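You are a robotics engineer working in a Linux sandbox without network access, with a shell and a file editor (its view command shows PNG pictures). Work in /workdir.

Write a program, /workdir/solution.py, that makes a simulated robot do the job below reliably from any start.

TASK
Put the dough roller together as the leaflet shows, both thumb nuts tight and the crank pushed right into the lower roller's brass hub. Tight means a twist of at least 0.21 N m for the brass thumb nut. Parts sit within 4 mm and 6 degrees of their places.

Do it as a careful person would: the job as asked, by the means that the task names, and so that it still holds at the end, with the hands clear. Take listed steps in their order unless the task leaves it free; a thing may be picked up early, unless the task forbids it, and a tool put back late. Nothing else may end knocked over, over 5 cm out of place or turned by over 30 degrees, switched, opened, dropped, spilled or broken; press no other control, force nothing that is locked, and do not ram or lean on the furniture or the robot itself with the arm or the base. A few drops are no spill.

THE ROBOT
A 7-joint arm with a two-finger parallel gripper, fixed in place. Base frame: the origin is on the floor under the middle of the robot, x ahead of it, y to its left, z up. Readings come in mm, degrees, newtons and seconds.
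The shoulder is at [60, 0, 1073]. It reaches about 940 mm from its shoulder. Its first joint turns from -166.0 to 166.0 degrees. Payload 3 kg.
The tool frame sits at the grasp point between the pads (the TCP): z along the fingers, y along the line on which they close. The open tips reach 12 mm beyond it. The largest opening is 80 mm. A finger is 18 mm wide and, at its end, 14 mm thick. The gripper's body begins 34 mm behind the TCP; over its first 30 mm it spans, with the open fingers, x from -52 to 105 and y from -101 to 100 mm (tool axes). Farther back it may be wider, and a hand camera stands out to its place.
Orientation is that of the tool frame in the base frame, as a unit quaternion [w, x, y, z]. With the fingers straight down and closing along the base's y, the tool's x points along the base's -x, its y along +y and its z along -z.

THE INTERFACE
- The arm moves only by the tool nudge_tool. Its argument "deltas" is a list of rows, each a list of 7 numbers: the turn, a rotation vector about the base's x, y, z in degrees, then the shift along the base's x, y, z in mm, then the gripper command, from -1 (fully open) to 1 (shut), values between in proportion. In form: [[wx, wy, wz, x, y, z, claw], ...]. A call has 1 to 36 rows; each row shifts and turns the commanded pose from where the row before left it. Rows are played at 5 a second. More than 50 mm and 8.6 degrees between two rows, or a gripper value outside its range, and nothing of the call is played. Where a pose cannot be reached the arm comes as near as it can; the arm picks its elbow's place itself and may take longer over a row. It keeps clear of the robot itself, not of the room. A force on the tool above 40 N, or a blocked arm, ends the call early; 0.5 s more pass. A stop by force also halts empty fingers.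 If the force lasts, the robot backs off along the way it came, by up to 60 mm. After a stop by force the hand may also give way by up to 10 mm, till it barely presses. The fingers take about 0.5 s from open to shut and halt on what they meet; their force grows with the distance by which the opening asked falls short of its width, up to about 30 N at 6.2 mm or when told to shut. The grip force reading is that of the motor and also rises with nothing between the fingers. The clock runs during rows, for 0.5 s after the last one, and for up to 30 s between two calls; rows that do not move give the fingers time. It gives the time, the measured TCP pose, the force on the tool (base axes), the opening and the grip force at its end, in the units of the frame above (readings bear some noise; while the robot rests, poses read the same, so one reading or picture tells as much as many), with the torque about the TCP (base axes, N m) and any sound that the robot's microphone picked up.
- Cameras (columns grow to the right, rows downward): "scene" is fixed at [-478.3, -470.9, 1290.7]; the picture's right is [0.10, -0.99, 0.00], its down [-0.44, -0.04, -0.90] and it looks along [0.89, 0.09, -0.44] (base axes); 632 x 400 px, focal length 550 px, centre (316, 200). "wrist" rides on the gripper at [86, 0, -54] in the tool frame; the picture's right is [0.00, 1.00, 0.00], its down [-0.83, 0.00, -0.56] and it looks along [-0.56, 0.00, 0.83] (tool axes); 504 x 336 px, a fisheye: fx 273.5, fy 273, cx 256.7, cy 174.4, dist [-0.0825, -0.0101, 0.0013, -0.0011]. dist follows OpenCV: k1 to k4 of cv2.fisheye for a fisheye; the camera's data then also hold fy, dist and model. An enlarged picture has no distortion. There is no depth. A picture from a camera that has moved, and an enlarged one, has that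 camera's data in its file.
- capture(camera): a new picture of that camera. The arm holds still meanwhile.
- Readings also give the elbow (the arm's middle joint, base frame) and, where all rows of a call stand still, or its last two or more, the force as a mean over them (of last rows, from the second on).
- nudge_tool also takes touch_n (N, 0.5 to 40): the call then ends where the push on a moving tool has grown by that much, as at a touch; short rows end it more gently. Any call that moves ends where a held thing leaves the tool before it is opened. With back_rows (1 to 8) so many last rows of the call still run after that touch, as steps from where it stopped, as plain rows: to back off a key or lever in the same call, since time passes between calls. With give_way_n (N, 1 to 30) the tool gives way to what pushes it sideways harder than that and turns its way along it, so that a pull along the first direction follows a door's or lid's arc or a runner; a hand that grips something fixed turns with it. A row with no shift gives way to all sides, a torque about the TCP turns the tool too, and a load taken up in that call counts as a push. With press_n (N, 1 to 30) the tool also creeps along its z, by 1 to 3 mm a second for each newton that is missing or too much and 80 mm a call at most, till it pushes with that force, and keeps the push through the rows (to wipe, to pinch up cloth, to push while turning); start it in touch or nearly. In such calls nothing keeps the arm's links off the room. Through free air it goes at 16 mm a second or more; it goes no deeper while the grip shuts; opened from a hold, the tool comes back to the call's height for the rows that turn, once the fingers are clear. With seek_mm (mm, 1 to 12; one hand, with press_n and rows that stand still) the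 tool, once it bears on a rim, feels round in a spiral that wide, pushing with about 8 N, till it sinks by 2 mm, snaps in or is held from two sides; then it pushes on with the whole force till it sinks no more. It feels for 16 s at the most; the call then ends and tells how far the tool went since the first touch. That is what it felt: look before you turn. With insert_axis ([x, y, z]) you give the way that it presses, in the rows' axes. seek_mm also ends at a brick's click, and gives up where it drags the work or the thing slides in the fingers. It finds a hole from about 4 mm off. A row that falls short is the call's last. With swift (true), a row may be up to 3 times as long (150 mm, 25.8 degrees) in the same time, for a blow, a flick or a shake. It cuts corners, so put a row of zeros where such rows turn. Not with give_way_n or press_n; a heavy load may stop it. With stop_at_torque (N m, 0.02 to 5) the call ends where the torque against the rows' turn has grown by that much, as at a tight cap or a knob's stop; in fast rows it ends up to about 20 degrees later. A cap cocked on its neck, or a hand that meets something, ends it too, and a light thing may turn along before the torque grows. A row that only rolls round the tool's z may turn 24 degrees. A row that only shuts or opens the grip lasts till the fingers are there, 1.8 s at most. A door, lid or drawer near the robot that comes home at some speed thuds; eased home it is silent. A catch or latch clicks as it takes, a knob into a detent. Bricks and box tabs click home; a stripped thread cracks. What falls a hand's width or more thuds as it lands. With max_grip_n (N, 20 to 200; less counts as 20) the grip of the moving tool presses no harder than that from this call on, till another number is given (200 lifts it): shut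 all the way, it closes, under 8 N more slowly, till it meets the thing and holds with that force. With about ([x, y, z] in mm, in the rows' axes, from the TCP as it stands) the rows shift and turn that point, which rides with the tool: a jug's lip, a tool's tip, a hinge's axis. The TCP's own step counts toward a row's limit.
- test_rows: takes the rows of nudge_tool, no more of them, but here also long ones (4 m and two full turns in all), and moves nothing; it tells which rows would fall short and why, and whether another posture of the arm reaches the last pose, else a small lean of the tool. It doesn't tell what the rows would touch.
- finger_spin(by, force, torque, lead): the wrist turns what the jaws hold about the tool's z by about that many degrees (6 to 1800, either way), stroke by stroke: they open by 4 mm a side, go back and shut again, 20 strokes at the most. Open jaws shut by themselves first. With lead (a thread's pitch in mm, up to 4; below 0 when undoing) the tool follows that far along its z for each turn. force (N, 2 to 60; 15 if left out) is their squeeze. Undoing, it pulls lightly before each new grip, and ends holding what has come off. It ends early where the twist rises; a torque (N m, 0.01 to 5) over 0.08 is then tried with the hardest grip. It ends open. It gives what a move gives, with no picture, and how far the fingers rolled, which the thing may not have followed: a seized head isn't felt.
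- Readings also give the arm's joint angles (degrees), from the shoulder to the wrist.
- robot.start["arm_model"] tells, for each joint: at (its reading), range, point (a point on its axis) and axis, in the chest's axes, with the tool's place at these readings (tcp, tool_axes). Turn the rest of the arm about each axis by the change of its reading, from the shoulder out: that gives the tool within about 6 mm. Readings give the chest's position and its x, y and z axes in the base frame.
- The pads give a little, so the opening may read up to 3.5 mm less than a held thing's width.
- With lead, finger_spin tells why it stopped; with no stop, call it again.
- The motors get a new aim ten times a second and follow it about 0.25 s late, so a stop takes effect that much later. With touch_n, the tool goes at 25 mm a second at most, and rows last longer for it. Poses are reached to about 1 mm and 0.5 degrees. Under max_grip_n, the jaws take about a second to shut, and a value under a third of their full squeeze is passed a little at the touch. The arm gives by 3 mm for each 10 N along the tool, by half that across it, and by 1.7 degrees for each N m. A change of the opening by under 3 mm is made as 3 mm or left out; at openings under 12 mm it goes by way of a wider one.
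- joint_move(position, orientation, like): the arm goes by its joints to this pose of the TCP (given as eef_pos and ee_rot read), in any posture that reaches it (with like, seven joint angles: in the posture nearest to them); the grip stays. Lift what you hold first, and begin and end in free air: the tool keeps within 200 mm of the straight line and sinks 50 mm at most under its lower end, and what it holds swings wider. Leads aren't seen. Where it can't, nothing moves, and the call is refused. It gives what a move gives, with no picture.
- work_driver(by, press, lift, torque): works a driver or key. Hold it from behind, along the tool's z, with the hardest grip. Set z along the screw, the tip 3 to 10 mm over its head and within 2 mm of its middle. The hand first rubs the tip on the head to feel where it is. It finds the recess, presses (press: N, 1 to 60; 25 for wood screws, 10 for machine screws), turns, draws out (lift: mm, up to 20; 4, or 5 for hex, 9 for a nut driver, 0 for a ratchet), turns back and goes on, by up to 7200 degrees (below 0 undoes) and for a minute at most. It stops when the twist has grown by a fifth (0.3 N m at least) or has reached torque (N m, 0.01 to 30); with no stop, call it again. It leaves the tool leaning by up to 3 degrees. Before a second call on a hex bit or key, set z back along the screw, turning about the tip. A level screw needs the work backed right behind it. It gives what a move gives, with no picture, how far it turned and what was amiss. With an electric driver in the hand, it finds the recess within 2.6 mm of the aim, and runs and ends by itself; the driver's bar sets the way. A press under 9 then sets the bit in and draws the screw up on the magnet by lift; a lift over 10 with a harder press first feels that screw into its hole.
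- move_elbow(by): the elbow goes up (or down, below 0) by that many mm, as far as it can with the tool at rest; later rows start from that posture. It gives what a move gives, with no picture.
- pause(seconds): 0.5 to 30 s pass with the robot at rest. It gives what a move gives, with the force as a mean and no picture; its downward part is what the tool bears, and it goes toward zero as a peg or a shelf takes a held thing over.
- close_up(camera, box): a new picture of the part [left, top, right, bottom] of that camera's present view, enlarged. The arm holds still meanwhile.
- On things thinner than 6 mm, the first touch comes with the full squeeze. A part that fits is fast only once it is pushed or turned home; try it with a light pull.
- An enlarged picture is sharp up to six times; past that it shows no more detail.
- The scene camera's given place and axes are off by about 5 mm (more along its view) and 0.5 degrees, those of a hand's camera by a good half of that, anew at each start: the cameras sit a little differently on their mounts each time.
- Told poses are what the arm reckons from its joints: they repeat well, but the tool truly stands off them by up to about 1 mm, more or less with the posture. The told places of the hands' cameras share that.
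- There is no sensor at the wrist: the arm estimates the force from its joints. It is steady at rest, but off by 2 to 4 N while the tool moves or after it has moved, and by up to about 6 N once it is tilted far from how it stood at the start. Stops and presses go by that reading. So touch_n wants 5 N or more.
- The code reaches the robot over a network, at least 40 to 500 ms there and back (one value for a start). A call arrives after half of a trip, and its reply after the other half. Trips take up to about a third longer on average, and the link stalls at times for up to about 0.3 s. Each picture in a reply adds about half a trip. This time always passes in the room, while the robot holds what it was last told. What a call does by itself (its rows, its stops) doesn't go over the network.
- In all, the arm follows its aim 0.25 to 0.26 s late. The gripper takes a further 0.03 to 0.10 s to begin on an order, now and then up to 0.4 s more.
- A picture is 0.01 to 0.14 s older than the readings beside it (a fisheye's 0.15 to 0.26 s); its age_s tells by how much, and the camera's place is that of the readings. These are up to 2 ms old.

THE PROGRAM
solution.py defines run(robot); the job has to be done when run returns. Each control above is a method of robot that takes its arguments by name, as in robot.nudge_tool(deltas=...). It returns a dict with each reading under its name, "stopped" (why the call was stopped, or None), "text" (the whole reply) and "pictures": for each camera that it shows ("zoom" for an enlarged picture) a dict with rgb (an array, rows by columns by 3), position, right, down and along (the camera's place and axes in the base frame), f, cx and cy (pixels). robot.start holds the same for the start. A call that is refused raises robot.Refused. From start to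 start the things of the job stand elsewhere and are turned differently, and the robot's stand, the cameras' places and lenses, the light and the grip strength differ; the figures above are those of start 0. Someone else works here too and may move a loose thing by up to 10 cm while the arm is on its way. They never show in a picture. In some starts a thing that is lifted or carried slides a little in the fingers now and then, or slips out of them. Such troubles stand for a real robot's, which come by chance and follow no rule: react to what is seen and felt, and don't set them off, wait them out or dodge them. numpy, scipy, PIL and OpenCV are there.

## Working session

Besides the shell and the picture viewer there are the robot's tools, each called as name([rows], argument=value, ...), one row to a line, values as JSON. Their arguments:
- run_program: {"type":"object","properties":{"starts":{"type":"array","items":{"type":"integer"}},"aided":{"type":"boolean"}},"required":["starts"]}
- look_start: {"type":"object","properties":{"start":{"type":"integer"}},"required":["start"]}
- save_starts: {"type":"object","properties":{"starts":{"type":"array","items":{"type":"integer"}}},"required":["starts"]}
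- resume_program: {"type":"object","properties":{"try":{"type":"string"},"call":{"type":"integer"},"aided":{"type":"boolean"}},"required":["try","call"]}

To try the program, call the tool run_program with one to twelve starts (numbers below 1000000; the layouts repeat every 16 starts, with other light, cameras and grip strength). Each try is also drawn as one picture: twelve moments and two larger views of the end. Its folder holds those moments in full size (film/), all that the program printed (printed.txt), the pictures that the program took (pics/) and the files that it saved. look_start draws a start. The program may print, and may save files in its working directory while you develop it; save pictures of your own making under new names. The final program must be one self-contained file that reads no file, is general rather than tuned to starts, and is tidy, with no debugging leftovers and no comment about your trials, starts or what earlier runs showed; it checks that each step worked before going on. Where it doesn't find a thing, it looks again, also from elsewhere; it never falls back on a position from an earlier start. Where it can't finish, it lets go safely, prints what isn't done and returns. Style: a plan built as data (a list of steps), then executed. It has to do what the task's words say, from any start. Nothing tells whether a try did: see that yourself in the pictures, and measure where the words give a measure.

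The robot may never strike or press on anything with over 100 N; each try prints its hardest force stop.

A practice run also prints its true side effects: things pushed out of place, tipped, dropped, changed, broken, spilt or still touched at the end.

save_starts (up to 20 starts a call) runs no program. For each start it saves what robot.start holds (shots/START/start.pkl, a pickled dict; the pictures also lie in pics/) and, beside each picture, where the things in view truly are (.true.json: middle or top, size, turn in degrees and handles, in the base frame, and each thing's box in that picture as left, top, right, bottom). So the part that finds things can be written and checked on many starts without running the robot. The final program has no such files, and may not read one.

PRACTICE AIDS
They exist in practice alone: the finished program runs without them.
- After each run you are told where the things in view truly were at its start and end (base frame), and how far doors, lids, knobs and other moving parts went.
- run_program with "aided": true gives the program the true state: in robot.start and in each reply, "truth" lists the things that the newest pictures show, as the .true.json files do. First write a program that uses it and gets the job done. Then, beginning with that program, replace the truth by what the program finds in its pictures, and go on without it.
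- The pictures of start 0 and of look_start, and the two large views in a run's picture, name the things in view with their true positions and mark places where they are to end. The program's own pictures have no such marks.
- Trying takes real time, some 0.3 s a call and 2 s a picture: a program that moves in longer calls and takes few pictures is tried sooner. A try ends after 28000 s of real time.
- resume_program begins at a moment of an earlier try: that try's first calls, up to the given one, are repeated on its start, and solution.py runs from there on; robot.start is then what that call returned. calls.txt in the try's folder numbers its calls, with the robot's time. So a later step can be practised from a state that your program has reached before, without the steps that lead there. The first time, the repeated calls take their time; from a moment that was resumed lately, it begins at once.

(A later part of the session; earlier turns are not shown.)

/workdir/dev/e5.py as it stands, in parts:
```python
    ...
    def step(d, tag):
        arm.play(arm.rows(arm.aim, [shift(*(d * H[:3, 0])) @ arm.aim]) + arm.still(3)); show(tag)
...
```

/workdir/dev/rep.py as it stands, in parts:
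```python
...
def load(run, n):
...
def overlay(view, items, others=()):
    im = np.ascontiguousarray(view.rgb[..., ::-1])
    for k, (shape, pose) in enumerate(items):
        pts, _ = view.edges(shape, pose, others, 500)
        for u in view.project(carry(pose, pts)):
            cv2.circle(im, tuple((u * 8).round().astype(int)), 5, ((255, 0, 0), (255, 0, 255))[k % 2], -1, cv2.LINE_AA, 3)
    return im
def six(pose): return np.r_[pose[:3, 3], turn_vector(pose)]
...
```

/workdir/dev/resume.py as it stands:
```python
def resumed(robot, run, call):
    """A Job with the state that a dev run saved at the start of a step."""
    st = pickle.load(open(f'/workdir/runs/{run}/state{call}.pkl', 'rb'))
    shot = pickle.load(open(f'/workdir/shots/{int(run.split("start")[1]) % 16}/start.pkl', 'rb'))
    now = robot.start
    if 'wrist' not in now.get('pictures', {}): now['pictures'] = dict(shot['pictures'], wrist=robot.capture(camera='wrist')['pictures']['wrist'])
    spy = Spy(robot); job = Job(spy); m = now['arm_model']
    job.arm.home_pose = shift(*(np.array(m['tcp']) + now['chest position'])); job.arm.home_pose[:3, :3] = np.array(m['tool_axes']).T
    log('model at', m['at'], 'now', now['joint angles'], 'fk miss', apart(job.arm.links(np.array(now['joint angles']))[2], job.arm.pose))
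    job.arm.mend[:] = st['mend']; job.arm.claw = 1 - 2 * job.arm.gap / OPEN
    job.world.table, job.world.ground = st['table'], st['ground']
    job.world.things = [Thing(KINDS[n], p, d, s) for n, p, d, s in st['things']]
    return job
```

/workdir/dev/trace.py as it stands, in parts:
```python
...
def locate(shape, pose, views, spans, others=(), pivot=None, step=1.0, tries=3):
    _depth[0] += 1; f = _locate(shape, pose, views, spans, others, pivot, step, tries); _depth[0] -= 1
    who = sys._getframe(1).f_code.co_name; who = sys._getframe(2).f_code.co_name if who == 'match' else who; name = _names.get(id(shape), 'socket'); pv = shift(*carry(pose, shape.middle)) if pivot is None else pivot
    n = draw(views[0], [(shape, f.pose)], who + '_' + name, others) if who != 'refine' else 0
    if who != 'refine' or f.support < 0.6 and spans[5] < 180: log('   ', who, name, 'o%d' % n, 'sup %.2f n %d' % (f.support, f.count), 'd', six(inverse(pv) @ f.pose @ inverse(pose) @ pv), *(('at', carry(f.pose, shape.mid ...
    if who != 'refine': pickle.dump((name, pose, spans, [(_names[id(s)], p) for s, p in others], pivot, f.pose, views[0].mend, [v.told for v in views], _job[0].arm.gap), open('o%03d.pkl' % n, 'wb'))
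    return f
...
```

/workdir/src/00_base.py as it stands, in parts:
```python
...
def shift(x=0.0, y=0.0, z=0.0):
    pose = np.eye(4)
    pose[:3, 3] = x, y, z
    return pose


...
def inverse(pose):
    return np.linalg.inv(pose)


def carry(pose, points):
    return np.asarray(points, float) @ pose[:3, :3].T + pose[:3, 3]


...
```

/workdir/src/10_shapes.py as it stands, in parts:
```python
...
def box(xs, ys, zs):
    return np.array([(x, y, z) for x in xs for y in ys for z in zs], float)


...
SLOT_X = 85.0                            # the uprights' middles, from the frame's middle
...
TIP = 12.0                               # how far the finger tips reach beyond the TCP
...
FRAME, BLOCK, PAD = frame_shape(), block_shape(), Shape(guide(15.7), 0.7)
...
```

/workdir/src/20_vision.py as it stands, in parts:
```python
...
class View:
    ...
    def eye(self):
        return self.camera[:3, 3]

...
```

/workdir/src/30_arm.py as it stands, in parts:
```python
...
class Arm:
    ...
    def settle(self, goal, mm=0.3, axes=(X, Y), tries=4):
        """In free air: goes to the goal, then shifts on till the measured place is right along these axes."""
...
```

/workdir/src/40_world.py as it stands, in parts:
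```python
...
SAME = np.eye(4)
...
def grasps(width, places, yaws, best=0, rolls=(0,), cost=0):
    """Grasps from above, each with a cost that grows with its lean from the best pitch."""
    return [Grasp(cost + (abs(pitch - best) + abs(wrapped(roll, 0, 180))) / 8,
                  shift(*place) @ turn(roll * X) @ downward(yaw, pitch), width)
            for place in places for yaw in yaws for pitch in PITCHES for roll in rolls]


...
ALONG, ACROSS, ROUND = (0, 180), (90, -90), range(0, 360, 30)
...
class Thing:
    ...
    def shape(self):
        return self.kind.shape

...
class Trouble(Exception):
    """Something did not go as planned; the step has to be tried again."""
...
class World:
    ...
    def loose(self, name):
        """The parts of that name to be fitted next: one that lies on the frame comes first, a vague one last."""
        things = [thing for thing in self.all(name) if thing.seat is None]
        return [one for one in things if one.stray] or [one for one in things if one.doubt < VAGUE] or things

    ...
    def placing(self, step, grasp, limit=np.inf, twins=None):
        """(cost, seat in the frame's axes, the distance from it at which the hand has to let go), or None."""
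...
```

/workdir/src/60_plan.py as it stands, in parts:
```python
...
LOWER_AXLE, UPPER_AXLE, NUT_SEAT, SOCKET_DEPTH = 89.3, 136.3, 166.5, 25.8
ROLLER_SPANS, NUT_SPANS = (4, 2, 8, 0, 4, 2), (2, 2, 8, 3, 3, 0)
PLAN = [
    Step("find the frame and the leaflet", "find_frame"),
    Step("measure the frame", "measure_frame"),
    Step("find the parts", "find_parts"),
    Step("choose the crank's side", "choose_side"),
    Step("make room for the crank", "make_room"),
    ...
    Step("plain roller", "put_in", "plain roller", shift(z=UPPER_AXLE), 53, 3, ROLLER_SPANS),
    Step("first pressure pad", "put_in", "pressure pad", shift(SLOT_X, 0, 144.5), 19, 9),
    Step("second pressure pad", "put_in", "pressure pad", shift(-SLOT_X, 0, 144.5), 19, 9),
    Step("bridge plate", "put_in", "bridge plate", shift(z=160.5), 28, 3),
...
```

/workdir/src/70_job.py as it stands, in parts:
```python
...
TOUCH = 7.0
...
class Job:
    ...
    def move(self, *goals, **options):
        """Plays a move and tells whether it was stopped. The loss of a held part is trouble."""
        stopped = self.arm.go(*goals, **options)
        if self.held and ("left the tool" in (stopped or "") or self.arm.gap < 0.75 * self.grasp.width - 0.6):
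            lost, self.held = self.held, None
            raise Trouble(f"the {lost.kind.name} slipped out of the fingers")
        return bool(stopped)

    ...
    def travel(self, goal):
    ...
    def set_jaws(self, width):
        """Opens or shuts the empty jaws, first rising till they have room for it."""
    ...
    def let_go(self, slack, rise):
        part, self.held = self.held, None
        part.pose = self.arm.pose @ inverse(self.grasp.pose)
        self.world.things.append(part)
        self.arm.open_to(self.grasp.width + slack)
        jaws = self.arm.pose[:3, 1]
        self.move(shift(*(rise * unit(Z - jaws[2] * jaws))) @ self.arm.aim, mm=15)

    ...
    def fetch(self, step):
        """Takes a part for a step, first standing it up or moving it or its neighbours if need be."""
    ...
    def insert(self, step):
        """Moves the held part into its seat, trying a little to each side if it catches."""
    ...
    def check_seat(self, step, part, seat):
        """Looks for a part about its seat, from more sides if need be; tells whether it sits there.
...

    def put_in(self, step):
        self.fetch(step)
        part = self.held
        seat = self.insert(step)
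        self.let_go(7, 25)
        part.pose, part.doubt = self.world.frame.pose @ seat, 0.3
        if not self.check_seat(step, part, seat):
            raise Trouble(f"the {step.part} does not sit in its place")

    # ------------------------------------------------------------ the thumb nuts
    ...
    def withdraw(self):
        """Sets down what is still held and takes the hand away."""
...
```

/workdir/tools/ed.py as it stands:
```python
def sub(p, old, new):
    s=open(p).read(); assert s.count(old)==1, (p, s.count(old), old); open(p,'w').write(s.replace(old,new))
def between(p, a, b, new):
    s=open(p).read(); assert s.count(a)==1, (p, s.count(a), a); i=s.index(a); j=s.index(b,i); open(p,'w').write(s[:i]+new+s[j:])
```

```bash
cd /workdir && cat > /tmp/t117.py <<'E'
import sys; sys.path.insert(0,'/workdir/dev')
from rep import *
run='041_start117'
for n in (33,37,28):
    d=load(run,n)
    f=locate(d['shape'],d['pose'],d['views'],(3,5,10,30,10,6),d['others'],d['pivot'],tries=6)
    print(n,f.support,f.count,six(inverse(d['pivot'])@f.pose@inverse(d['pose'])@d['pivot']))
    if n==33:
        cv2.imwrite('/tmp/m.jpg',np.hstack([overlay(v,[(d['shape'],f.pose)],d['others']) for v in d['views']]))
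E
python3 /tmp/t117.py; grep -h "inserted" -B3 runs/04[01]*/log.txt | grep -A3 "check_grasp pressure" | grep inserted | cut -c1-100 | head -60
```

```text
33 0.8957511 1056 [ 0.5 -1.2  4.2 18.2  0.1 -0. ]
37 0.92071027 1095 [ -0.4   1.    4.7 -18.3  -0.3  -0.1]
28 0.9670485 301 [-0.5  0.1  0.  -2.7 -0.6 -0.2]
 691   inserted [-0.2  1.   4.7  0.2  0.1 -0.2] F [3.7, 2.3, 0.7]
 734   inserted [-0.1 -0.7  6.3  0.1 -0.1  0.1] F [1.0, 2.0, -1.7]
 694   inserted [-0.5  1.5  6.4  0.2 -0.2 -0.2] F [4.1, 1.7, 6.6]
 735   inserted [ 0.7 -0.2  7.2 -0.3 -0.2  0. ] F [0.5, -0.1, 0.7]
 658   inserted [-0.7  0.2  6.4  0.2 -0.   0.2] F [-0.1, 1.2, -0.8]
 781   inserted [ 0.1  0.1  6.6  0.  -0.   0.2] F [0.9, 0.6, -1.2]
 736   inserted [-0.2  2.4  2.3  0.2  0.1  0.1] F [5.1, 0.1, -1.2]
 784   inserted [ 0.1  0.7  4.9  0.2 -0.2 -0.3] F [-0.1, 2.0, -1.1]
 619   inserted [-0.2 -0.6  6.2  0.1  0.   0.2] F [0.7, 1.3, -1.8]
 653   inserted [ 0.1 -0.7  6.9  0.  -0.1  0.1] F [-1.0, 1.5, -1.1]
 710   inserted [ 0.3  0.5  6.5  0.1  0.1 -0.1] F [1.2, -0.9, 0.4]
 780   inserted [-0.   0.2  5.8 -0.1 -0.2  0.2] F [2.3, -2.1, -0.9]
 636   inserted [-0.5  0.3  6.8  0.   0.3  0.1] F [-0.3, 0.3, 0.6]
 676   inserted [-0.3 -1.   6.1 -0.3 -0.1  0. ] F [-0.1, -0.1, 0.2]
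 758   inserted [ 0.5  0.8  4.9  0.   0.1 -0.1] F [-1.1, 1.4, 0.4]
 805   inserted [0.9 1.4 8.5 0.1 0.  0.2] F [0.8, 2.1, -0.5]
```

View /tmp/m.jpg

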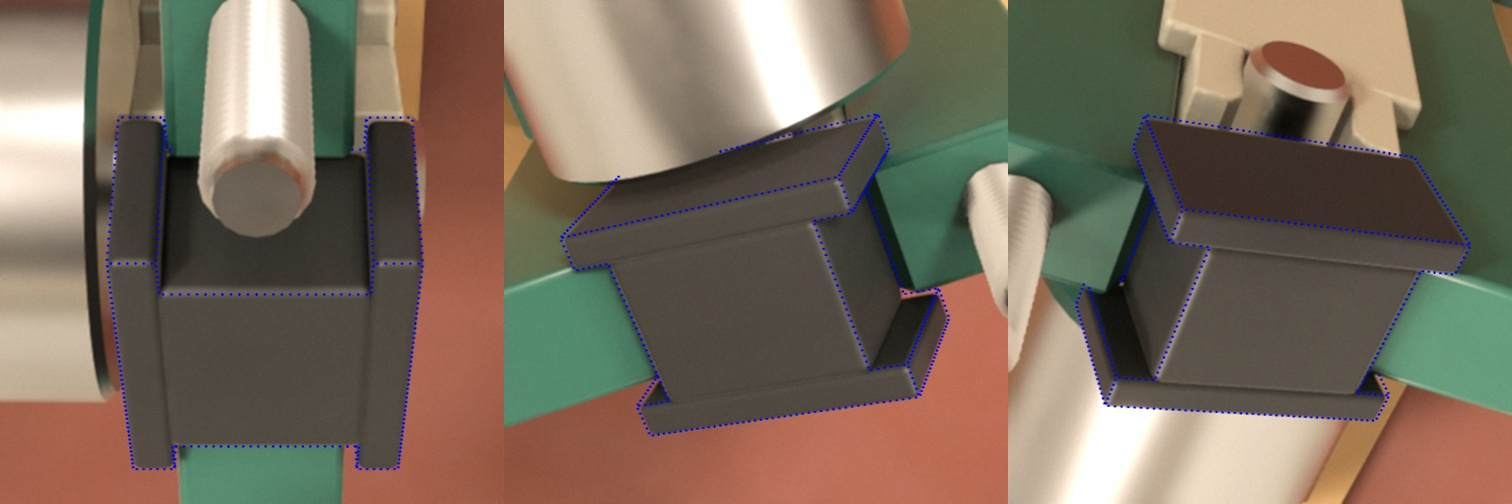

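```bash
cd /workdir && rm -rf src_bak4 && cp -r src src_bak4 && PYTHONPATH=tools python3 - <<'E'
from ed import *
p='src/70_job.py'
sub(p,'''    def put_in(self, step):
        self.fetch(step)
        part = self.held
        seat = self.insert(step)
        self.let_go(7, 25)
        part.pose, part.doubt = self.world.frame.pose @ seat, 0.3
        if not self.check_seat(step, part, seat):
            raise Trouble(f"the {step.part} does not sit in its place")
''','''    def press_down(self, step, part, seat):
        """Presses on the high side of a part that has caught in its slot; tells whether it then sits in its seat."""
        world, frame = self.world, self.world.frame.pose
        high = -np.sign((inverse(frame) @ part.pose)[1, 2])
        places = box((0,), (5 * high, 0), (part.shape.corners[:, 2].max() + TIP,))
        for push in sorted(grasps(0, places, ACROSS), key=lambda one: one.cost):
            if placing := world.placing(step, push, twins=[SAME]):
                over = shift(z=step.hover) @ frame @ step.seat @ push.pose
                self.set_jaws(0)
                self.travel(over)
                self.arm.settle(over)
                self.move(shift(z=placing[2] - step.hover - 1) @ self.arm.aim, touch_n=2 * TOUCH, mm=4)
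                self.move(over, mm=15)
                world.things = [thing for thing in world.things if thing is not part] + [part]
                part.pose = frame @ seat
                return self.check_seat(step, part, seat)
        return False

    def put_in(self, step):
        self.fetch(step)
        part = self.held
        seat = self.insert(step)
        self.let_go(7, 25)
        part.pose, part.doubt = self.world.frame.pose @ seat, 0.3
        if not (self.check_seat(step, part, seat) or part.shape in (BLOCK, PAD) and self.press_down(step, part, seat)):
            raise Trouble(f"the {step.part} does not sit in its place")
''')
p='src/60_plan.py'
sub(p,'''ROLLER_SPANS, NUT_SPANS = (4, 2, 8, 0, 4, 2), (2, 2, 8, 3, 3, 0)''','''ROLLER_SPANS, PAD_SPANS, NUT_SPANS = (4, 2, 8, 0, 4, 2), (2, 3, 8, 27, 3, 3), (2, 2, 8, 3, 3, 0)''')
sub(p,'''shift(SLOT_X, 0, 144.5), 19, 9),''','''shift(SLOT_X, 0, 144.5), 19, 9, PAD_SPANS),''')
sub(p,'''shift(-SLOT_X, 0, 144.5), 19, 9),''','''shift(-SLOT_X, 0, 144.5), 19, 9, PAD_SPANS),''')
E
cat > /tmp/t_pad.py <<'E'
import sys,time; sys.path.insert(0,'/workdir/dev')
from rep import *
for f in sorted(glob.glob('/workdir/runs/0[34]*/o*_check_seat_pressure_pad.jpg')):
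    run=f.split('/')[3]; n=int(os.path.basename(f)[1:4])
    if run=='041_start117' and n>37: continue
    try: d=load(run,n)
    except Exception as e: continue
    t=time.time()
    g=locate(d['shape'],d['pose'],d['views'],PAD_SPANS,d['others'],d['pivot'])
    off=inverse(d['pose'])@g.pose; off0=inverse(d['pose'])@d['found']
    e=np.linalg.norm(carry(off-np.eye(4),PAD.corners),axis=1).max(); e0=np.linalg.norm(carry(off0-np.eye(4),PAD.corners),axis=1).max()
    print(run,n,len(d['views']),'sup %.2f off %.1f (was %.1f)'%(g.support,e,e0),six(inverse(d['pivot'])@g.pose@inverse(d['pose'])@d['pivot']),'%.1fs'%(time.time()-t))
E
python3 /tmp/t_pad.py
```

```text
030_start81 31 1 sup 0.98 off 1.5 (was 1.2) [-0.5  1.2 -0.4  0.1  0.2  0.4] 0.2s
030_start81 34 1 sup 0.98 off 1.2 (was 0.8) [-0.3  0.3 -0.4 -2.1  0.   0.1] 0.2s
030_start85 41 1 sup 0.98 off 1.0 (was 0.8) [ 0.4  0.6 -0.2  0.4  0.1  0.5] 0.2s
030_start85 44 1 sup 0.97 off 0.5 (was 0.5) [-0.3 -0.3  0.1  0.2 -0.2 -0.2] 0.2s
030_start86 40 1 sup 0.96 off 0.3 (was 0.8) [-0.1  0.  -0.1  0.3  0.2  0.2] 0.2s
030_start86 48 1 sup 0.98 off 0.3 (was 0.5) [ 0.1 -0.3 -0.1 -0.1  0.   0.1] 0.2s
030_start89 73 1 sup 0.99 off 0.9 (was 1.0) [-0.3  0.3 -0.5  0.5  0.2  0.6] 0.2s
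030_start89 76 1 sup 0.98 off 0.6 (was 0.5) [ 0.2  0.2 -0.1  0.2  0.4  0.7] 0.2s
030_start93 63 1 sup 0.97 off 0.6 (was 0.7) [ 0.3  0.3  0.1 -0.6  0.2 -0.1] 0.2s
030_start93 69 1 sup 0.95 off 0.4 (was 0.5) [-0.1  0.1 -0.2  0.3 -0.3 -0.2] 0.2s
030_start95 31 1 sup 0.98 off 0.7 (was 0.6) [-0.4  0.3  0.2  0.2 -0.4  0. ] 0.2s
030_start95 38 1 sup 0.98 off 2.2 (was 1.9) [-0.3  0.5 -1.2  1.9  0.8  0.1] 0.2s
031_start100 31 1 sup 0.99 off 1.4 (was 1.4) [-0.1  1.1  0.2 -0.  -0.1 -1. ] 0.2s
031_start100 34 1 sup 0.98 off 0.4 (was 0.3) [-0.1  0.1  0.1  0.3  0.1 -0.3] 0.2s
031_start103 27 1 sup 0.97 off 0.7 (was 0.8) [-0.5  0.4 -0.1  0.   0.1 -0.1] 0.2s
031_start103 30 1 sup 0.97 off 0.9 (was 1.1) [-0.4  0.1 -0.6 -0.  -0.1  0.8] 0.2s
031_start104 27 1 sup 0.97 off 0.7 (was 0.6) [-0.6  0.3 -0.1 -0.1  0.1  0.1] 0.2s
031_start104 30 1 sup 0.97 off 1.1 (was 1.3) [-1.   0.2 -0.3  0.  -0.  -0.2] 0.2s
031_start107 28 1 sup 0.98 off 0.9 (was 0.8) [ 0.3 -0.4  0.2 -0.4 -0.1  0.9] 0.2s
031_start107 31 1 sup 0.96 off 0.9 (was 1.2) [-0.2 -0.7  0.4  0.2 -0.   0. ] 0.2s
031_start108 31 1 sup 0.97 off 0.6 (was 1.0) [ 0.4 -0.2 -0.2 -0.3  0.5  0.3] 0.2s
031_start108 34 1 sup 0.98 off 0.8 (was 1.1) [-0.4  0.2 -0.7  0.   0.   0.1] 0.2s
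031_start110 31 1 sup 0.97 off 1.4 (was 1.1) [ 0.   1.1 -0.3 -0.5  0.1  0.3] 0.2s
031_start110 34 1 sup 0.98 off 1.0 (was 1.2) [ 0.2 -0.8 -0.3  0.5  0.1  0. ] 0.2s
031_start111 27 1 sup 0.96 off 0.7 (was 0.6) [ 0.1  0.2  0.4 -0.7 -0.  -0.2] 0.2s
031_start111 30 1 sup 0.95 off 0.5 (was 0.4) [ 0.1 -0.3  0.1 -0.6 -0.1  0.1] 0.2s
031_start113 28 1 sup 0.97 off 0.3 (was 0.4) [-0.   0.2 -0.   0.4  0.2  0. ] 0.2s
031_start113 31 1 sup 0.98 off 0.9 (was 1.1) [-0.5  0.4 -0.4  0.1  0.2 -0.4] 0.2s
031_start96 25 1 sup 0.97 off 0.8 (was 0.8) [ 0.6  0.1  0.2 -0.2 -0.2  0.3] 0.2s
031_start96 28 1 sup 0.99 off 0.3 (was 0.4) [ 0.1  0.1 -0.1 -0.  -0.2 -0.3] 0.2s
031_start99 27 1 sup 0.98 off 1.1 (was 0.9) [-0.2  0.6 -0.4  0.4 -0.   1.1] 0.2s
031_start99 30 1 sup 0.98 off 0.7 (was 0.8) [ 0.3 -0.  -0.5  0.4 -0.2 -0.4] 0.2s
041_start114 26 1 sup 0.98 off 1.0 (was 1.0) [-0.8  0.4  0.   0.2  0.1  0.3] 0.2s
041_start114 29 1 sup 0.97 off 0.5 (was 0.7) [ 0.2 -0.  -0.3  0.  -0.1 -0.5] 0.2s
041_start117 28 1 sup 0.97 off 1.0 (was 1.3) [-0.5  0.4 -0.6  0.2 -0.1 -0. ] 0.2s
041_start117 31 1 sup 0.99 off 9.1 (was 2.7) [ 0.6 -1.4  3.5 17.2 -0.   0.1] 0.2s
041_start117 32 2 sup 0.92 off 9.9 (was 2.3) [ 0.6 -1.4  3.9 18.9  0.2  0.2] 0.3s
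041_start117 33 3 sup 0.89 off 9.8 (was 2.5) [ 0.5 -1.2  4.2 18.   0.1  0. ] 0.5s
041_start117 35 1 sup 0.96 off 9.9 (was 6.3) [ -0.5   0.8   4.3 -18.4  -0.2  -0.1] 0.2s
041_start117 36 2 sup 0.96 off 10.2 (was 5.7) [ -0.4   1.1   4.7 -18.2  -0.1  -0.2] 0.3s
041_start117 37 3 sup 0.92 off 10.2 (was 5.1) [ -0.4   1.    4.7 -18.2  -0.2  -0.1] 0.5s
041_start118 30 1 sup 0.97 off 1.0 (was 0.9) [-0.5  0.4 -0.  -0.4 -0.   0.8] 0.2s
041_start118 41 1 sup 0.97 off 0.8 (was 0.7) [ 0.4 -0.1 -0.5 -0.3 -0.1 -0.1] 0.2s
041_start121 26 1 sup 0.97 off 0.6 (was 0.9) [-0.4  0.3 -0.1 -0.2  0.1  0.3] 0.2s
041_start121 29 1 sup 0.96 off 0.8 (was 1.0) [ 0.5  0.4 -0.3 -0.5  0.1  0.3] 0.2s
041_start122 25 1 sup 0.97 off 1.0 (was 1.0) [-0.3 -0.6  0.3 -0.8  0.2  0.3] 0.2s
041_start122 28 1 sup 0.98 off 0.8 (was 1.1) [ 0.3 -0.3 -0.4  0.2 -0.5  0.2] 0.2s
041_start123 29 1 sup 0.97 off 1.8 (was 1.5) [ 0.2  0.6 -1.5  0.   0.2  0.4] 0.2s
041_start123 33 1 sup 0.97 off 0.9 (was 0.9) [ 0.5 -0.6  0.   0.1  0.1 -0.3] 0.2s
041_start125 29 1 sup 0.98 off 1.0 (was 1.1) [-0.5  0.5 -0.3 -0.6  0.   0.4] 0.2s
041_start125 32 1 sup 0.99 off 1.4 (was 1.6) [ 0.  -0.7 -1.1 -0.  -0.6  0.1] 0.2s
041_start139 29 1 sup 0.98 off 0.7 (was 0.7) [ 0.   0.2  0.4 -0.6  0.1  0.5] 0.2s
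041_start139 35 1 sup 0.98 off 0.8 (was 1.0) [ 0.3  0.1 -0.2 -0.6  0.  -0.9] 0.2s
```

```bash
cd /workdir && cat dev/twist2.py build.sh; ls runs/041_start117/state*.pkl; grep -h "wrung\|draw\|make room" runs/041*/log.txt | cut -c1-200 | head -70
```

```text
def run(robot):
    import glob, os
    start = int(os.getcwd().split('start')[-1].split('_')[0])
    folder = f'031_start{start}'
    call = max(int(p.split('state')[-1][:-4]) for p in glob.glob(f'/workdir/runs/{folder}/state*.pkl'))
    job = resumed(robot, folder, call)
    arm = job.arm
    def angle(nut):
        ts = [t for t in robot.capture(camera='wrist')['truth'] if 'nut' in t['name']]
        return min(ts, key=lambda t: np.linalg.norm(np.array(t['centre']) - nut.middle))['yaw']
    job.set_jaws(NUT_OPENING)
    for nut in job.world.all('thumb nut')[::-1]:
        tool, height = job.measure_nut(nut, (70, 0))
        with job.at_nut(tool):
            a0 = angle(nut); arm.note(robot.finger_spin(by=-400, force=60, torque=3, lead=-1.25)); print('undone', a0, angle(nut))
    _w = Job.wring
    def wring(self, nut):
        r = _w(self, nut); print('wring', nut.seat[:3, 3].round(1), '%.2f' % r, angle(nut)); return r
    Job.wring = wring
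    for step in PLAN[-4:-2]: print(step.text, job.carry_out(step), arm.reply['time_s'])
#!/bin/bash
# usage: build.sh [experiment files]
cd /workdir; cat src/*.py "$@" > solution.py; python -c "import ast;ast.parse(open('/workdir/solution.py').read())"; wc -l solution.py
runs/041_start117/state0.pkl
runs/041_start117/state109.pkl
runs/041_start117/state133.pkl
runs/041_start117/state154.pkl
runs/041_start117/state196.pkl
runs/041_start117/state21.pkl
runs/041_start117/state220.pkl
runs/041_start117/state247.pkl
runs/041_start117/state35.pkl
runs/041_start117/state37.pkl
runs/041_start117/state60.pkl
runs/041_start117/state83.pkl
 209 STEP #40 make room for the crank t 112.2 J [ 48  10  12 133  -4  37  17]
2395   wrung #512 0.00 29.3 29.3 29.3 29.3 29.3 29.3 29.3 29.3 29.3 29.3 29.3 29.3 29.3 29.3 29.3 29.3 29.3 29.3 29.3 29.3 29.3 29.3 29.3 29.5 29.5
2480   wrung #539 0.53 29.4 29.5 29.2 28.8 28.3 28.3 28.2 28.3 28.3 28.9 29.3 29.5 29.4 29.1 28.6 28.2 28.6 29.1
2586   wrung #572 0.52 29.1 29.3 29.5 29.4 29.1 28.6 28.3 28.2 28.2 28.2 28.3 28.3 28.9 29.4 29.5 29.4 29.1 28.5 28.3 28.6 29.1
2649   wrung #592 0.52 28.5 28.3 28.8 29.2 29.5 29.5 29.2 28.7 28.3 28.6 29.1
 215 STEP #37 make room for the crank t 109.2 J [ 36 -18  26 166  15  31   1]
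 183 STEP #38 make room for the crank t 111.6 J [ 63  21  -3 117   2  42 100]
1979   wrung #414 0.00 28.9 28.9 28.9 28.9 28.9 28.9 28.9 28.9 28.9 28.9 28.9 28.9 28.5 28.5 28.5 28.5 28.5 28.5 28.5 28.5 28.5 28.5 28.5 28.5 28.5
2104   wrung #451 0.00 29.6 29.6 29.6 29.6 29.6 29.6 29.6 29.6 29.6 29.6 29.6 29.6 29.6 29.6 29.6 29.6 29.6 29.6 29.6 29.6 29.6 29.6 29.6 29.6 29.6
2238   wrung #488 0.00 29.2 29.2 29.2 29.2 29.2 29.2 29.2 29.2 29.2 29.2 29.2 29.2 29.2 29.2 29.2 29.2 29.2 29.2 29.2 29.2 29.2 29.2 29.2 29.2 29.2
2369   wrung #525 0.00 28.9 28.9 28.9 28.9 28.9 28.5 28.5 28.5 28.5 28.5 28.5 28.5 28.5 28.5 28.5 28.5 28.5 28.5 28.5 28.5 28.5 28.5 28.5 28.5 28.5
2493   wrung #562 0.00 29.2 29.2 29.2 29.2 29.2 29.2 29.2 29.2 29.2 29.2 29.2 29.2 29.2 29.2 29.2 29.2 29.2 29.2 29.2 29.2 29.2 29.2 29.2 29.2 29.2
2609   wrung #595 0.00 29.2 29.2 29.2 29.2 29.2 29.2 29.2 29.2 29.2 29.2 29.2 29.2 29.2 29.2 29.2 29.2 29.2 29.2 29.2 29.2 29.2 29.2 29.2 29.2 29.2
2751   wrung #629 0.00 28.5 28.5 28.5 28.5 28.5 28.5 28.5 28.5 28.5 28.5 28.5 28.5 28.5 28.5 28.5 28.5 28.5 28.5 28.5 28.5 28.5 28.5 28.9 29.2 29.6
2893   wrung #663 0.00 29.2 29.2 29.2 29.2 29.2 29.2 29.2 29.2 29.2 29.2 29.2 29.2 29.2 29.2 29.2 29.2 29.2 29.2 29.2 29.2 29.2 29.6 29.2 29.6 29.6
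2983   wrung #689 0.45 28.9 29.2 29.6 29.6 29.2 28.9 28.5 28.5 29.2 29.6 29.6 29.2 28.9 28.5 28.5 28.9 29.2
3086   wrung #719 0.45 28.5 28.5 28.5 28.5 28.5 28.5 28.5 28.5 28.5 28.5 28.5 28.9 29.2 29.6 29.6 29.2 28.5 28.5 28.9 29.2
 188 STEP #42 make room for the crank t 131.1 J [  1   4  14 142  -2  34  32]
2115   wrung #411 0.00 28.5 28.2 28.2 28.2 28.2 28.2 28.2 28.2 28.2 28.2 28.2 28.2 28.2 28.2 28.2 28.2 28.2 28.2 28.2 28.2 28.2 28.2 28.2 28.2 28.2
2296   wrung #445 0.00 28.8 28.8 28.8 28.8 28.8 28.8 28.8 28.8 28.5 28.5 28.5 28.5 28.5 28.5 28.5 28.5 28.5 28.5 28.5 28.5 28.5 28.5 28.2 28.2 28.2
2460   wrung #479 0.00 29.5 29.5 29.5 29.5 29.5 29.5 29.5 29.5 29.5 29.5 29.5 29.5 29.5 29.5 29.5 29.5 29.5 29.5 29.5 29.5 29.5 29.5 29.5 29.5 29.5
2631   wrung #516 0.00 29.2 29.2 29.2 29.2 29.2 29.2 29.2 29.2 29.2 29.2 29.2 29.2 29.2 29.2 29.2 29.2 29.2 29.2 29.2 29.2 29.2 29.2 29.2 29.2 29.2
2810   wrung #549 0.00 29.5 29.5 29.5 29.5 29.5 29.5 29.5 29.5 29.5 29.5 29.5 29.5 29.5 29.5 29.5 29.5 29.5 29.5 29.5 29.5 29.5 29.5 29.5 29.5 29.5
3004   wrung #584 0.00 29.5 29.5 29.5 29.5 29.5 29.5 29.5 29.5 29.5 29.5 29.5 29.5 29.5 29.5 29.5 29.5 29.5 29.5 29.5 29.5 29.5 29.5 29.5 29.5 29.5
3183   wrung #618 0.00 28.2 28.2 28.2 28.2 28.2 28.2 28.2 28.2 28.2 28.2 28.2 28.2 28.2 28.2 28.2 28.2 28.2 28.2 28.2 28.2 28.2 28.2 29.0 29.5 29.5
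3274   wrung #643 0.37 28.5 28.5 28.8 29.2 29.5 29.5 29.5 29.0 28.5 28.2 28.2 28.8 29.2
3379   wrung #667 0.38 28.8 29.2 29.5 29.5 29.5 29.0 28.5 28.5 29.0 29.5 29.5 29.5 29.2 28.8 28.2 29.0
3474   wrung #692 0.37 29.5 29.2 28.8 28.2 28.8 29.2 29.5 29.5 29.5 29.0 28.5 28.5 29.0
 205 STEP #40 make room for the crank t 111.8 J [  43   18   -8  121    3   41 -100]
1734   wrung #396 0.00 28.6 28.6 28.6 28.6 28.6 28.6 28.6 28.6 28.6 28.6 28.6 28.6 28.6 28.6 28.4 28.4 28.4 28.4 28.4 28.4 28.4 28.4 28.4 28.4 28.4
1857   wrung #433 0.00 29.7 29.7 29.7 29.7 29.7 29.7 29.7 29.7 29.7 29.7 29.7 29.7 29.7 29.7 29.7 29.7 29.7 29.7 29.7 29.7 29.7 29.7 29.7 29.7 29.7
1977   wrung #468 0.00 29.5 29.5 29.5 29.5 29.5 29.5 29.5 29.5 29.5 29.5 29.5 29.5 29.3 29.3 29.3 29.3 29.3 29.3 29.3 29.3 29.3 29.3 29.3 29.3 29.3
2106   wrung #504 0.00 28.8 28.8 28.8 28.8 28.8 28.8 28.8 28.8 28.8 28.8 28.8 28.8 28.8 28.8 28.8 28.8 28.8 28.8 28.8 28.8 28.8 28.8 28.8 28.8 28.8
2227   wrung #537 0.00 29.5 29.5 29.5 29.5 29.5 29.5 29.5 29.5 29.5 29.5 29.5 29.5 29.7 29.5 29.2 28.6 28.4 28.4 28.4 28.4 29.0 29.3 29.7 29.7 29.5
2367   wrung #574 0.00 29.2 28.6 28.4 28.4 28.4 28.4 28.4 28.4 28.4 28.4 28.4 28.4 28.4 28.4 28.4 28.4 28.4 28.4 28.4 28.4 28.4 28.4 28.4 28.4 28.4
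2435   wrung #597 0.30 29.5 29.7 29.5 29.3 28.6 28.4 29.2 29.5 29.7 29.7 29.3 29.0 28.4 29.0 29.3
2570   wrung #634 0.00 29.5 29.2 28.4 28.4 28.4 28.4 28.4 28.4 28.4 28.4 28.4 28.3 28.3 28.3 28.4 28.4 28.4 28.4 28.4 28.4 28.4 28.4 28.4 28.4 29.2
2649   wrung #661 0.30 29.5 29.7 29.5 29.3 28.8 28.4 29.0 29.5 29.7 29.7 29.3 29.0 28.4 29.0 29.3
2719   wrung #684 0.30 29.0 28.4 29.0 29.3 29.7 29.7 29.5 29.0 28.4 28.8 29.3
 195 STEP #36 make room for the crank t 102.8 J [ 40  27  -4 107   3  46 -96]
1830   wrung #464 0.00 29.1 29.1 29.1 29.1 29.1 29.1 29.1 29.1 29.1 29.1 29.1 29.1 29.1 29.1 29.1 29.1 29.1 29.1 29.1 29.1 29.1 29.1 29.1 29.1 29.1
1955   wrung #500 0.00 29.1 29.1 29.1 29.1 29.1 29.1 29.1 29.1 28.8 28.8 28.8 28.8 28.8 28.8 28.8 28.8 28.8 28.8 28.8 28.8 28.8 28.8 28.8 28.8 28.8
2089   wrung #537 0.00 28.2 28.2 28.2 28.2 28.2 28.2 28.2 28.2 28.2 28.2 28.2 28.2 28.2 28.2 28.2 28.2 28.2 28.2 28.2 28.2 28.2 28.2 28.2 28.2 28.2
2225   wrung #570 0.00 28.2 28.2 28.2 28.2 28.2 28.2 28.2 28.2 28.2 28.2 28.2 28.2 28.2 28.2 28.2 28.2 28.2 28.2 28.2 28.2 28.2 28.2 28.2 28.2 28.2
2344   wrung #603 0.00 28.8 28.8 28.8 28.8 28.8 28.8 28.8 28.8 28.8 28.8 28.8 28.8 28.8 28.8 28.8 28.8 28.8 28.8 28.8 28.8 28.8 28.8 28.8 28.8 28.8
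2447   wrung #640 0.00 29.4 29.4 29.4 29.4 29.4 29.4 29.4 29.4 29.4 29.4 29.4 29.4 29.4 29.4 29.4 29.4 29.4 29.4 29.4 29.4 29.4 29.4 29.4 29.4 29.4
2556   wrung #674 0.00 29.4 29.4 29.4 29.4 29.4 29.4 29.4 29.4 29.4 29.4 29.4 29.4 29.4 29.4 29.4 29.4 29.4 29.4 29.4 29.4 29.4 29.4 29.4 29.4 29.4
2664   wrung #710 0.56 29.1 29.1 29.1 29.1 29.1 29.1 29.1 29.4 29.4 29.1 28.5 28.2 28.2 28.2 28.2 28.8 29.1 29.4 29.1 28.8 28.2 28.2 28.5 28.8
2744   wrung #736 0.57 28.5 28.5 28.5 28.5 28.5 28.8 28.8 29.1 29.4 29.4 29.4 29.1 28.5 28.2 28.2 28.2 28.8
2823   wrung #765 0.57 28.2 28.8 29.1 29.4 29.4 28.8 28.5 28.2 28.5 29.1 29.4 29.4 29.1 28.5 28.2 28.2 28.8
 208 STEP #41 make room for the crank t 112.1 J [ 42  34  -5  94   4  51 -93]
1732   wrung #400 0.00 28.3 28.3 28.3 28.3 28.3 28.3 28.3 28.3 28.3 28.3 28.3 28.3 28.3 28.3 28.3 28.3 28.3 28.3 28.3 28.3 28.3 28.3 28.3 28.3 28.3
1868   wrung #437 0.00 29.0 29.0 29.0 29.0 29.0 28.8 28.4 28.3 28.3 28.3 28.3 28.3 28.3 28.3 28.3 28.3 28.3 28.3 28.3 28.3 28.3 28.3 28.3 28.3 28.3
1985   wrung #470 0.00 29.3 29.3 29.3 29.3 29.3 29.3 29.3 29.3 29.3 29.3 29.3 29.3 29.3 29.3 29.3 29.3 29.3 29.3 29.3 29.3 29.3 29.3 29.3 29.3 29.3
2101   wrung #504 0.00 29.5 29.5 29.5 29.5 29.5 29.5 29.5 29.5 29.5 29.5 29.5 29.5 29.5 29.5 29.5 29.3 29.3 29.3 29.3 29.3 29.3 29.3 29.3 29.3 29.3
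2218   wrung #541 0.00 29.5 29.5 29.5 29.5 29.5 29.5 29.5 29.5 29.5 29.5 29.5 29.5 29.5 29.5 29.5 29.5 29.5 29.5 29.5 29.5 29.5 29.5 29.5 29.5 29.5
2329   wrung #574 0.00 29.3 29.3 29.3 29.3 29.3 29.3 29.3 29.3 29.3 29.3 29.3 29.3 29.3 29.3 29.3 29.3 29.3 29.3 29.3 29.3 29.3 29.3 29.3 29.3 29.3
2431   wrung #608 0.36 28.3 28.3 28.3 28.3 28.3 28.3 28.3 28.3 28.3 28.3 28.3 28.3 28.3 28.8 29.3 29.5 29.5 29.3 29.0 28.4 28.4 29.2
2554   wrung #643 0.00 28.3 28.3 28.3 28.3 28.3 28.3 28.3 28.3 28.3 28.3 28.3 28.3 28.3 28.3 28.3 28.3 28.3 28.3 28.3 28.3 28.3 28.3 28.3 28.3 28.3
2624   wrung #670 0.36 29.3 29.5 29.5 29.3 29.0 28.4 28.8 29.3 29.5 29.7 29.5 29.0 28.4 28.6 29.2
2731   wrung #700 0.36 29.3 29.2 28.4 28.4 28.3 28.3 28.3 28.3 28.3 28.3 28.3 28.3 28.4 28.8 29.3 29.5 29.5 29.5 29.0 28.4 28.6 29.2
 197 STEP #40 make room for the crank t 124.3 J [ 31  27   5 107  -3  46 -92]
2162   wrung #459 0.00 28.2 28.2 28.2 28.2 28.2 28.2 28.2 28.2 28.2 28.2 28.2 28.2 28.2 28.2 28.2 28.2 28.2 28.2 28.2 28.2 28.2 28.2 28.2 28.2 28.2
2316   wrung #496 0.00 29.1 29.1 29.1 29.1 29.1 29.1 29.1 29.1 29.1 29.1 29.1 29.1 29.1 29.1 29.1 29.1 29.1 29.1 29.1 29.1 29.1 29.1 29.1 29.1 29.1
2481   wrung #529 0.00 29.1 29.1 29.1 29.1 29.1 29.1 29.1 29.1 29.1 29.1 29.1 29.1 29.1 29.1 29.1 29.1 29.1 29.1 29.1 29.1 29.1 29.1 29.1 29.1 29.1
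2656   wrung #562 0.00 27.9 27.9 28.2 28.2 28.2 28.2 28.2 28.2 28.2 28.2 28.2 28.2 28.2 28.2 28.2 28.2 28.2 27.9 27.9 27.9 28.2 28.2 28.2 28.2 28.8
2815   wrung #598 0.00 29.1 29.1 29.1 29.1 29.1 29.1 29.1 29.1 29.1 29.1 29.1 29.1 29.1 29.1 29.1 29.1 29.1 29.1 29.1 29.1 29.1 29.1 29.1 29.1 29.1
2901   wrung #617 0.68 28.2 28.2 28.8 29.1 29.4 29.4 29.1 28.5 28.2 28.5 29.1
3037   wrung #646 0.67 28.2 28.2 28.2 28.2 28.2 28.2 28.2 28.2 28.2 28.2 28.2 28.5 29.1 29.4 29.4 29.1 28.5 28.2 28.5 29.1
3119   wrung #669 0.67 28.5 28.2 28.5 29.1 29.4 29.4 29.1 28.5 28.2 28.5 29.1
```

```bash
cd /workdir && cat > dev/press1.py <<'E'


def run(robot):
    job = resumed(robot, '041_start117', 247)
    step = next(s for s in PLAN if s.text == 'second pressure pad')
    part, = job.world.loose('pressure pad')
    part.pose, part.doubt = job.world.frame.pose @ step.seat, 0.3
    a = job.check_seat(step, part, step.seat); print('seated', a, six(inverse(job.world.frame.pose @ step.seat) @ part.pose))
    b = job.press_down(step, part, step.seat); print('pressed', b, six(inverse(job.world.frame.pose @ step.seat) @ part.pose))
    job.withdraw()
E
./build.sh dev/trace.py dev/resume.py dev/press1.py
```

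```text
2022 solution.py
```

resume_program(try="041_start117", call=268)

```text
start 117: the program ran to its end; ended at 514 s after 19 calls; force stops 0; side effects: none; picture: runs/042_start117/film.png
truly, at the start (base frame, mm): dough roller frame middle [332.0, 382.0, 831.0], turned -44.0 degrees; steel flour pan middle [510.0, 226.0, 750.0], turned 132.0 degrees; cream bearing block middle [140.0, 439.0, 763.0], turned -143.0 degrees; cream bearing block middle [387.0, 596.0, 763.0], turned -142.0 degrees; cream bearing block middle [425.0, 548.0, 763.0], turned 174.0 degrees; cream bearing block middle [33.0, 441.0, 763.0], turned 98.0 degrees; black pressure pad middle [187.0, 552.0, 748.0], turned -50.0 degrees; black pressure pad middle [127.0, 595.0, 748.0], turned -131.0 degrees; drive roller middle [179.0, 665.0, 768.0], turned -53.0 degrees; plain roller middle [231.0, 720.0, 768.0], turned -53.0 degrees; green bridge plate middle [432.0, 119.0, 752.0], turned -53.0 degrees; crank with a red handle middle [277.0, 229.0, 748.0], turned -169.0 degrees; brass thumb nut middle [605.0, 95.0, 748.0], turned -14.0 degrees; brass thumb nut middle [639.0, 28.0, 748.0], turned -127.0 degrees; leaflet middle [587.0, 612.0, 873.0], turned -44.0 degrees
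truly, at the end (base frame, mm): dough roller frame middle [332.0, 382.0, 831.0], turned -44.0 degrees; steel flour pan middle [334.0, 382.0, 773.0], turned -44.0 degrees; cream bearing block middle [393.0, 323.0, 814.0], turned -44.0 degrees; cream bearing block middle [271.0, 442.0, 861.0], turned 136.0 degrees; cream bearing block middle [272.0, 441.0, 814.0], turned 136.0 degrees; cream bearing block middle [393.0, 323.0, 861.0], turned -44.0 degrees; black pressure pad middle [271.0, 442.0, 893.0], turned -44.0 degrees; black pressure pad middle [393.0, 323.0, 893.0], turned 136.0 degrees; drive roller middle [342.0, 374.0, 830.0], turned -44.0 degrees; plain roller middle [332.0, 382.0, 877.0], turned -44.0 degrees; green bridge plate middle [432.0, 119.0, 752.0], turned -53.0 degrees; crank with a red handle middle [277.0, 229.0, 748.0], turned -169.0 degrees; brass thumb nut middle [605.0, 95.0, 748.0], turned -14.0 degrees; brass thumb nut middle [639.0, 28.0, 748.0], turned -127.0 degrees
seated False [ -0.6  -1.3   4.7 -18.   -0.1  -0. ]
pressed True [-0.  0.  0. -0. -0.  0.]
```

```bash
cd /workdir && ./build.sh dev/trace.py; df -h /workdir | tail -1
```

```text
1999 solution.py
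/dev/vda        252G  3.8G   78G   5% /
```

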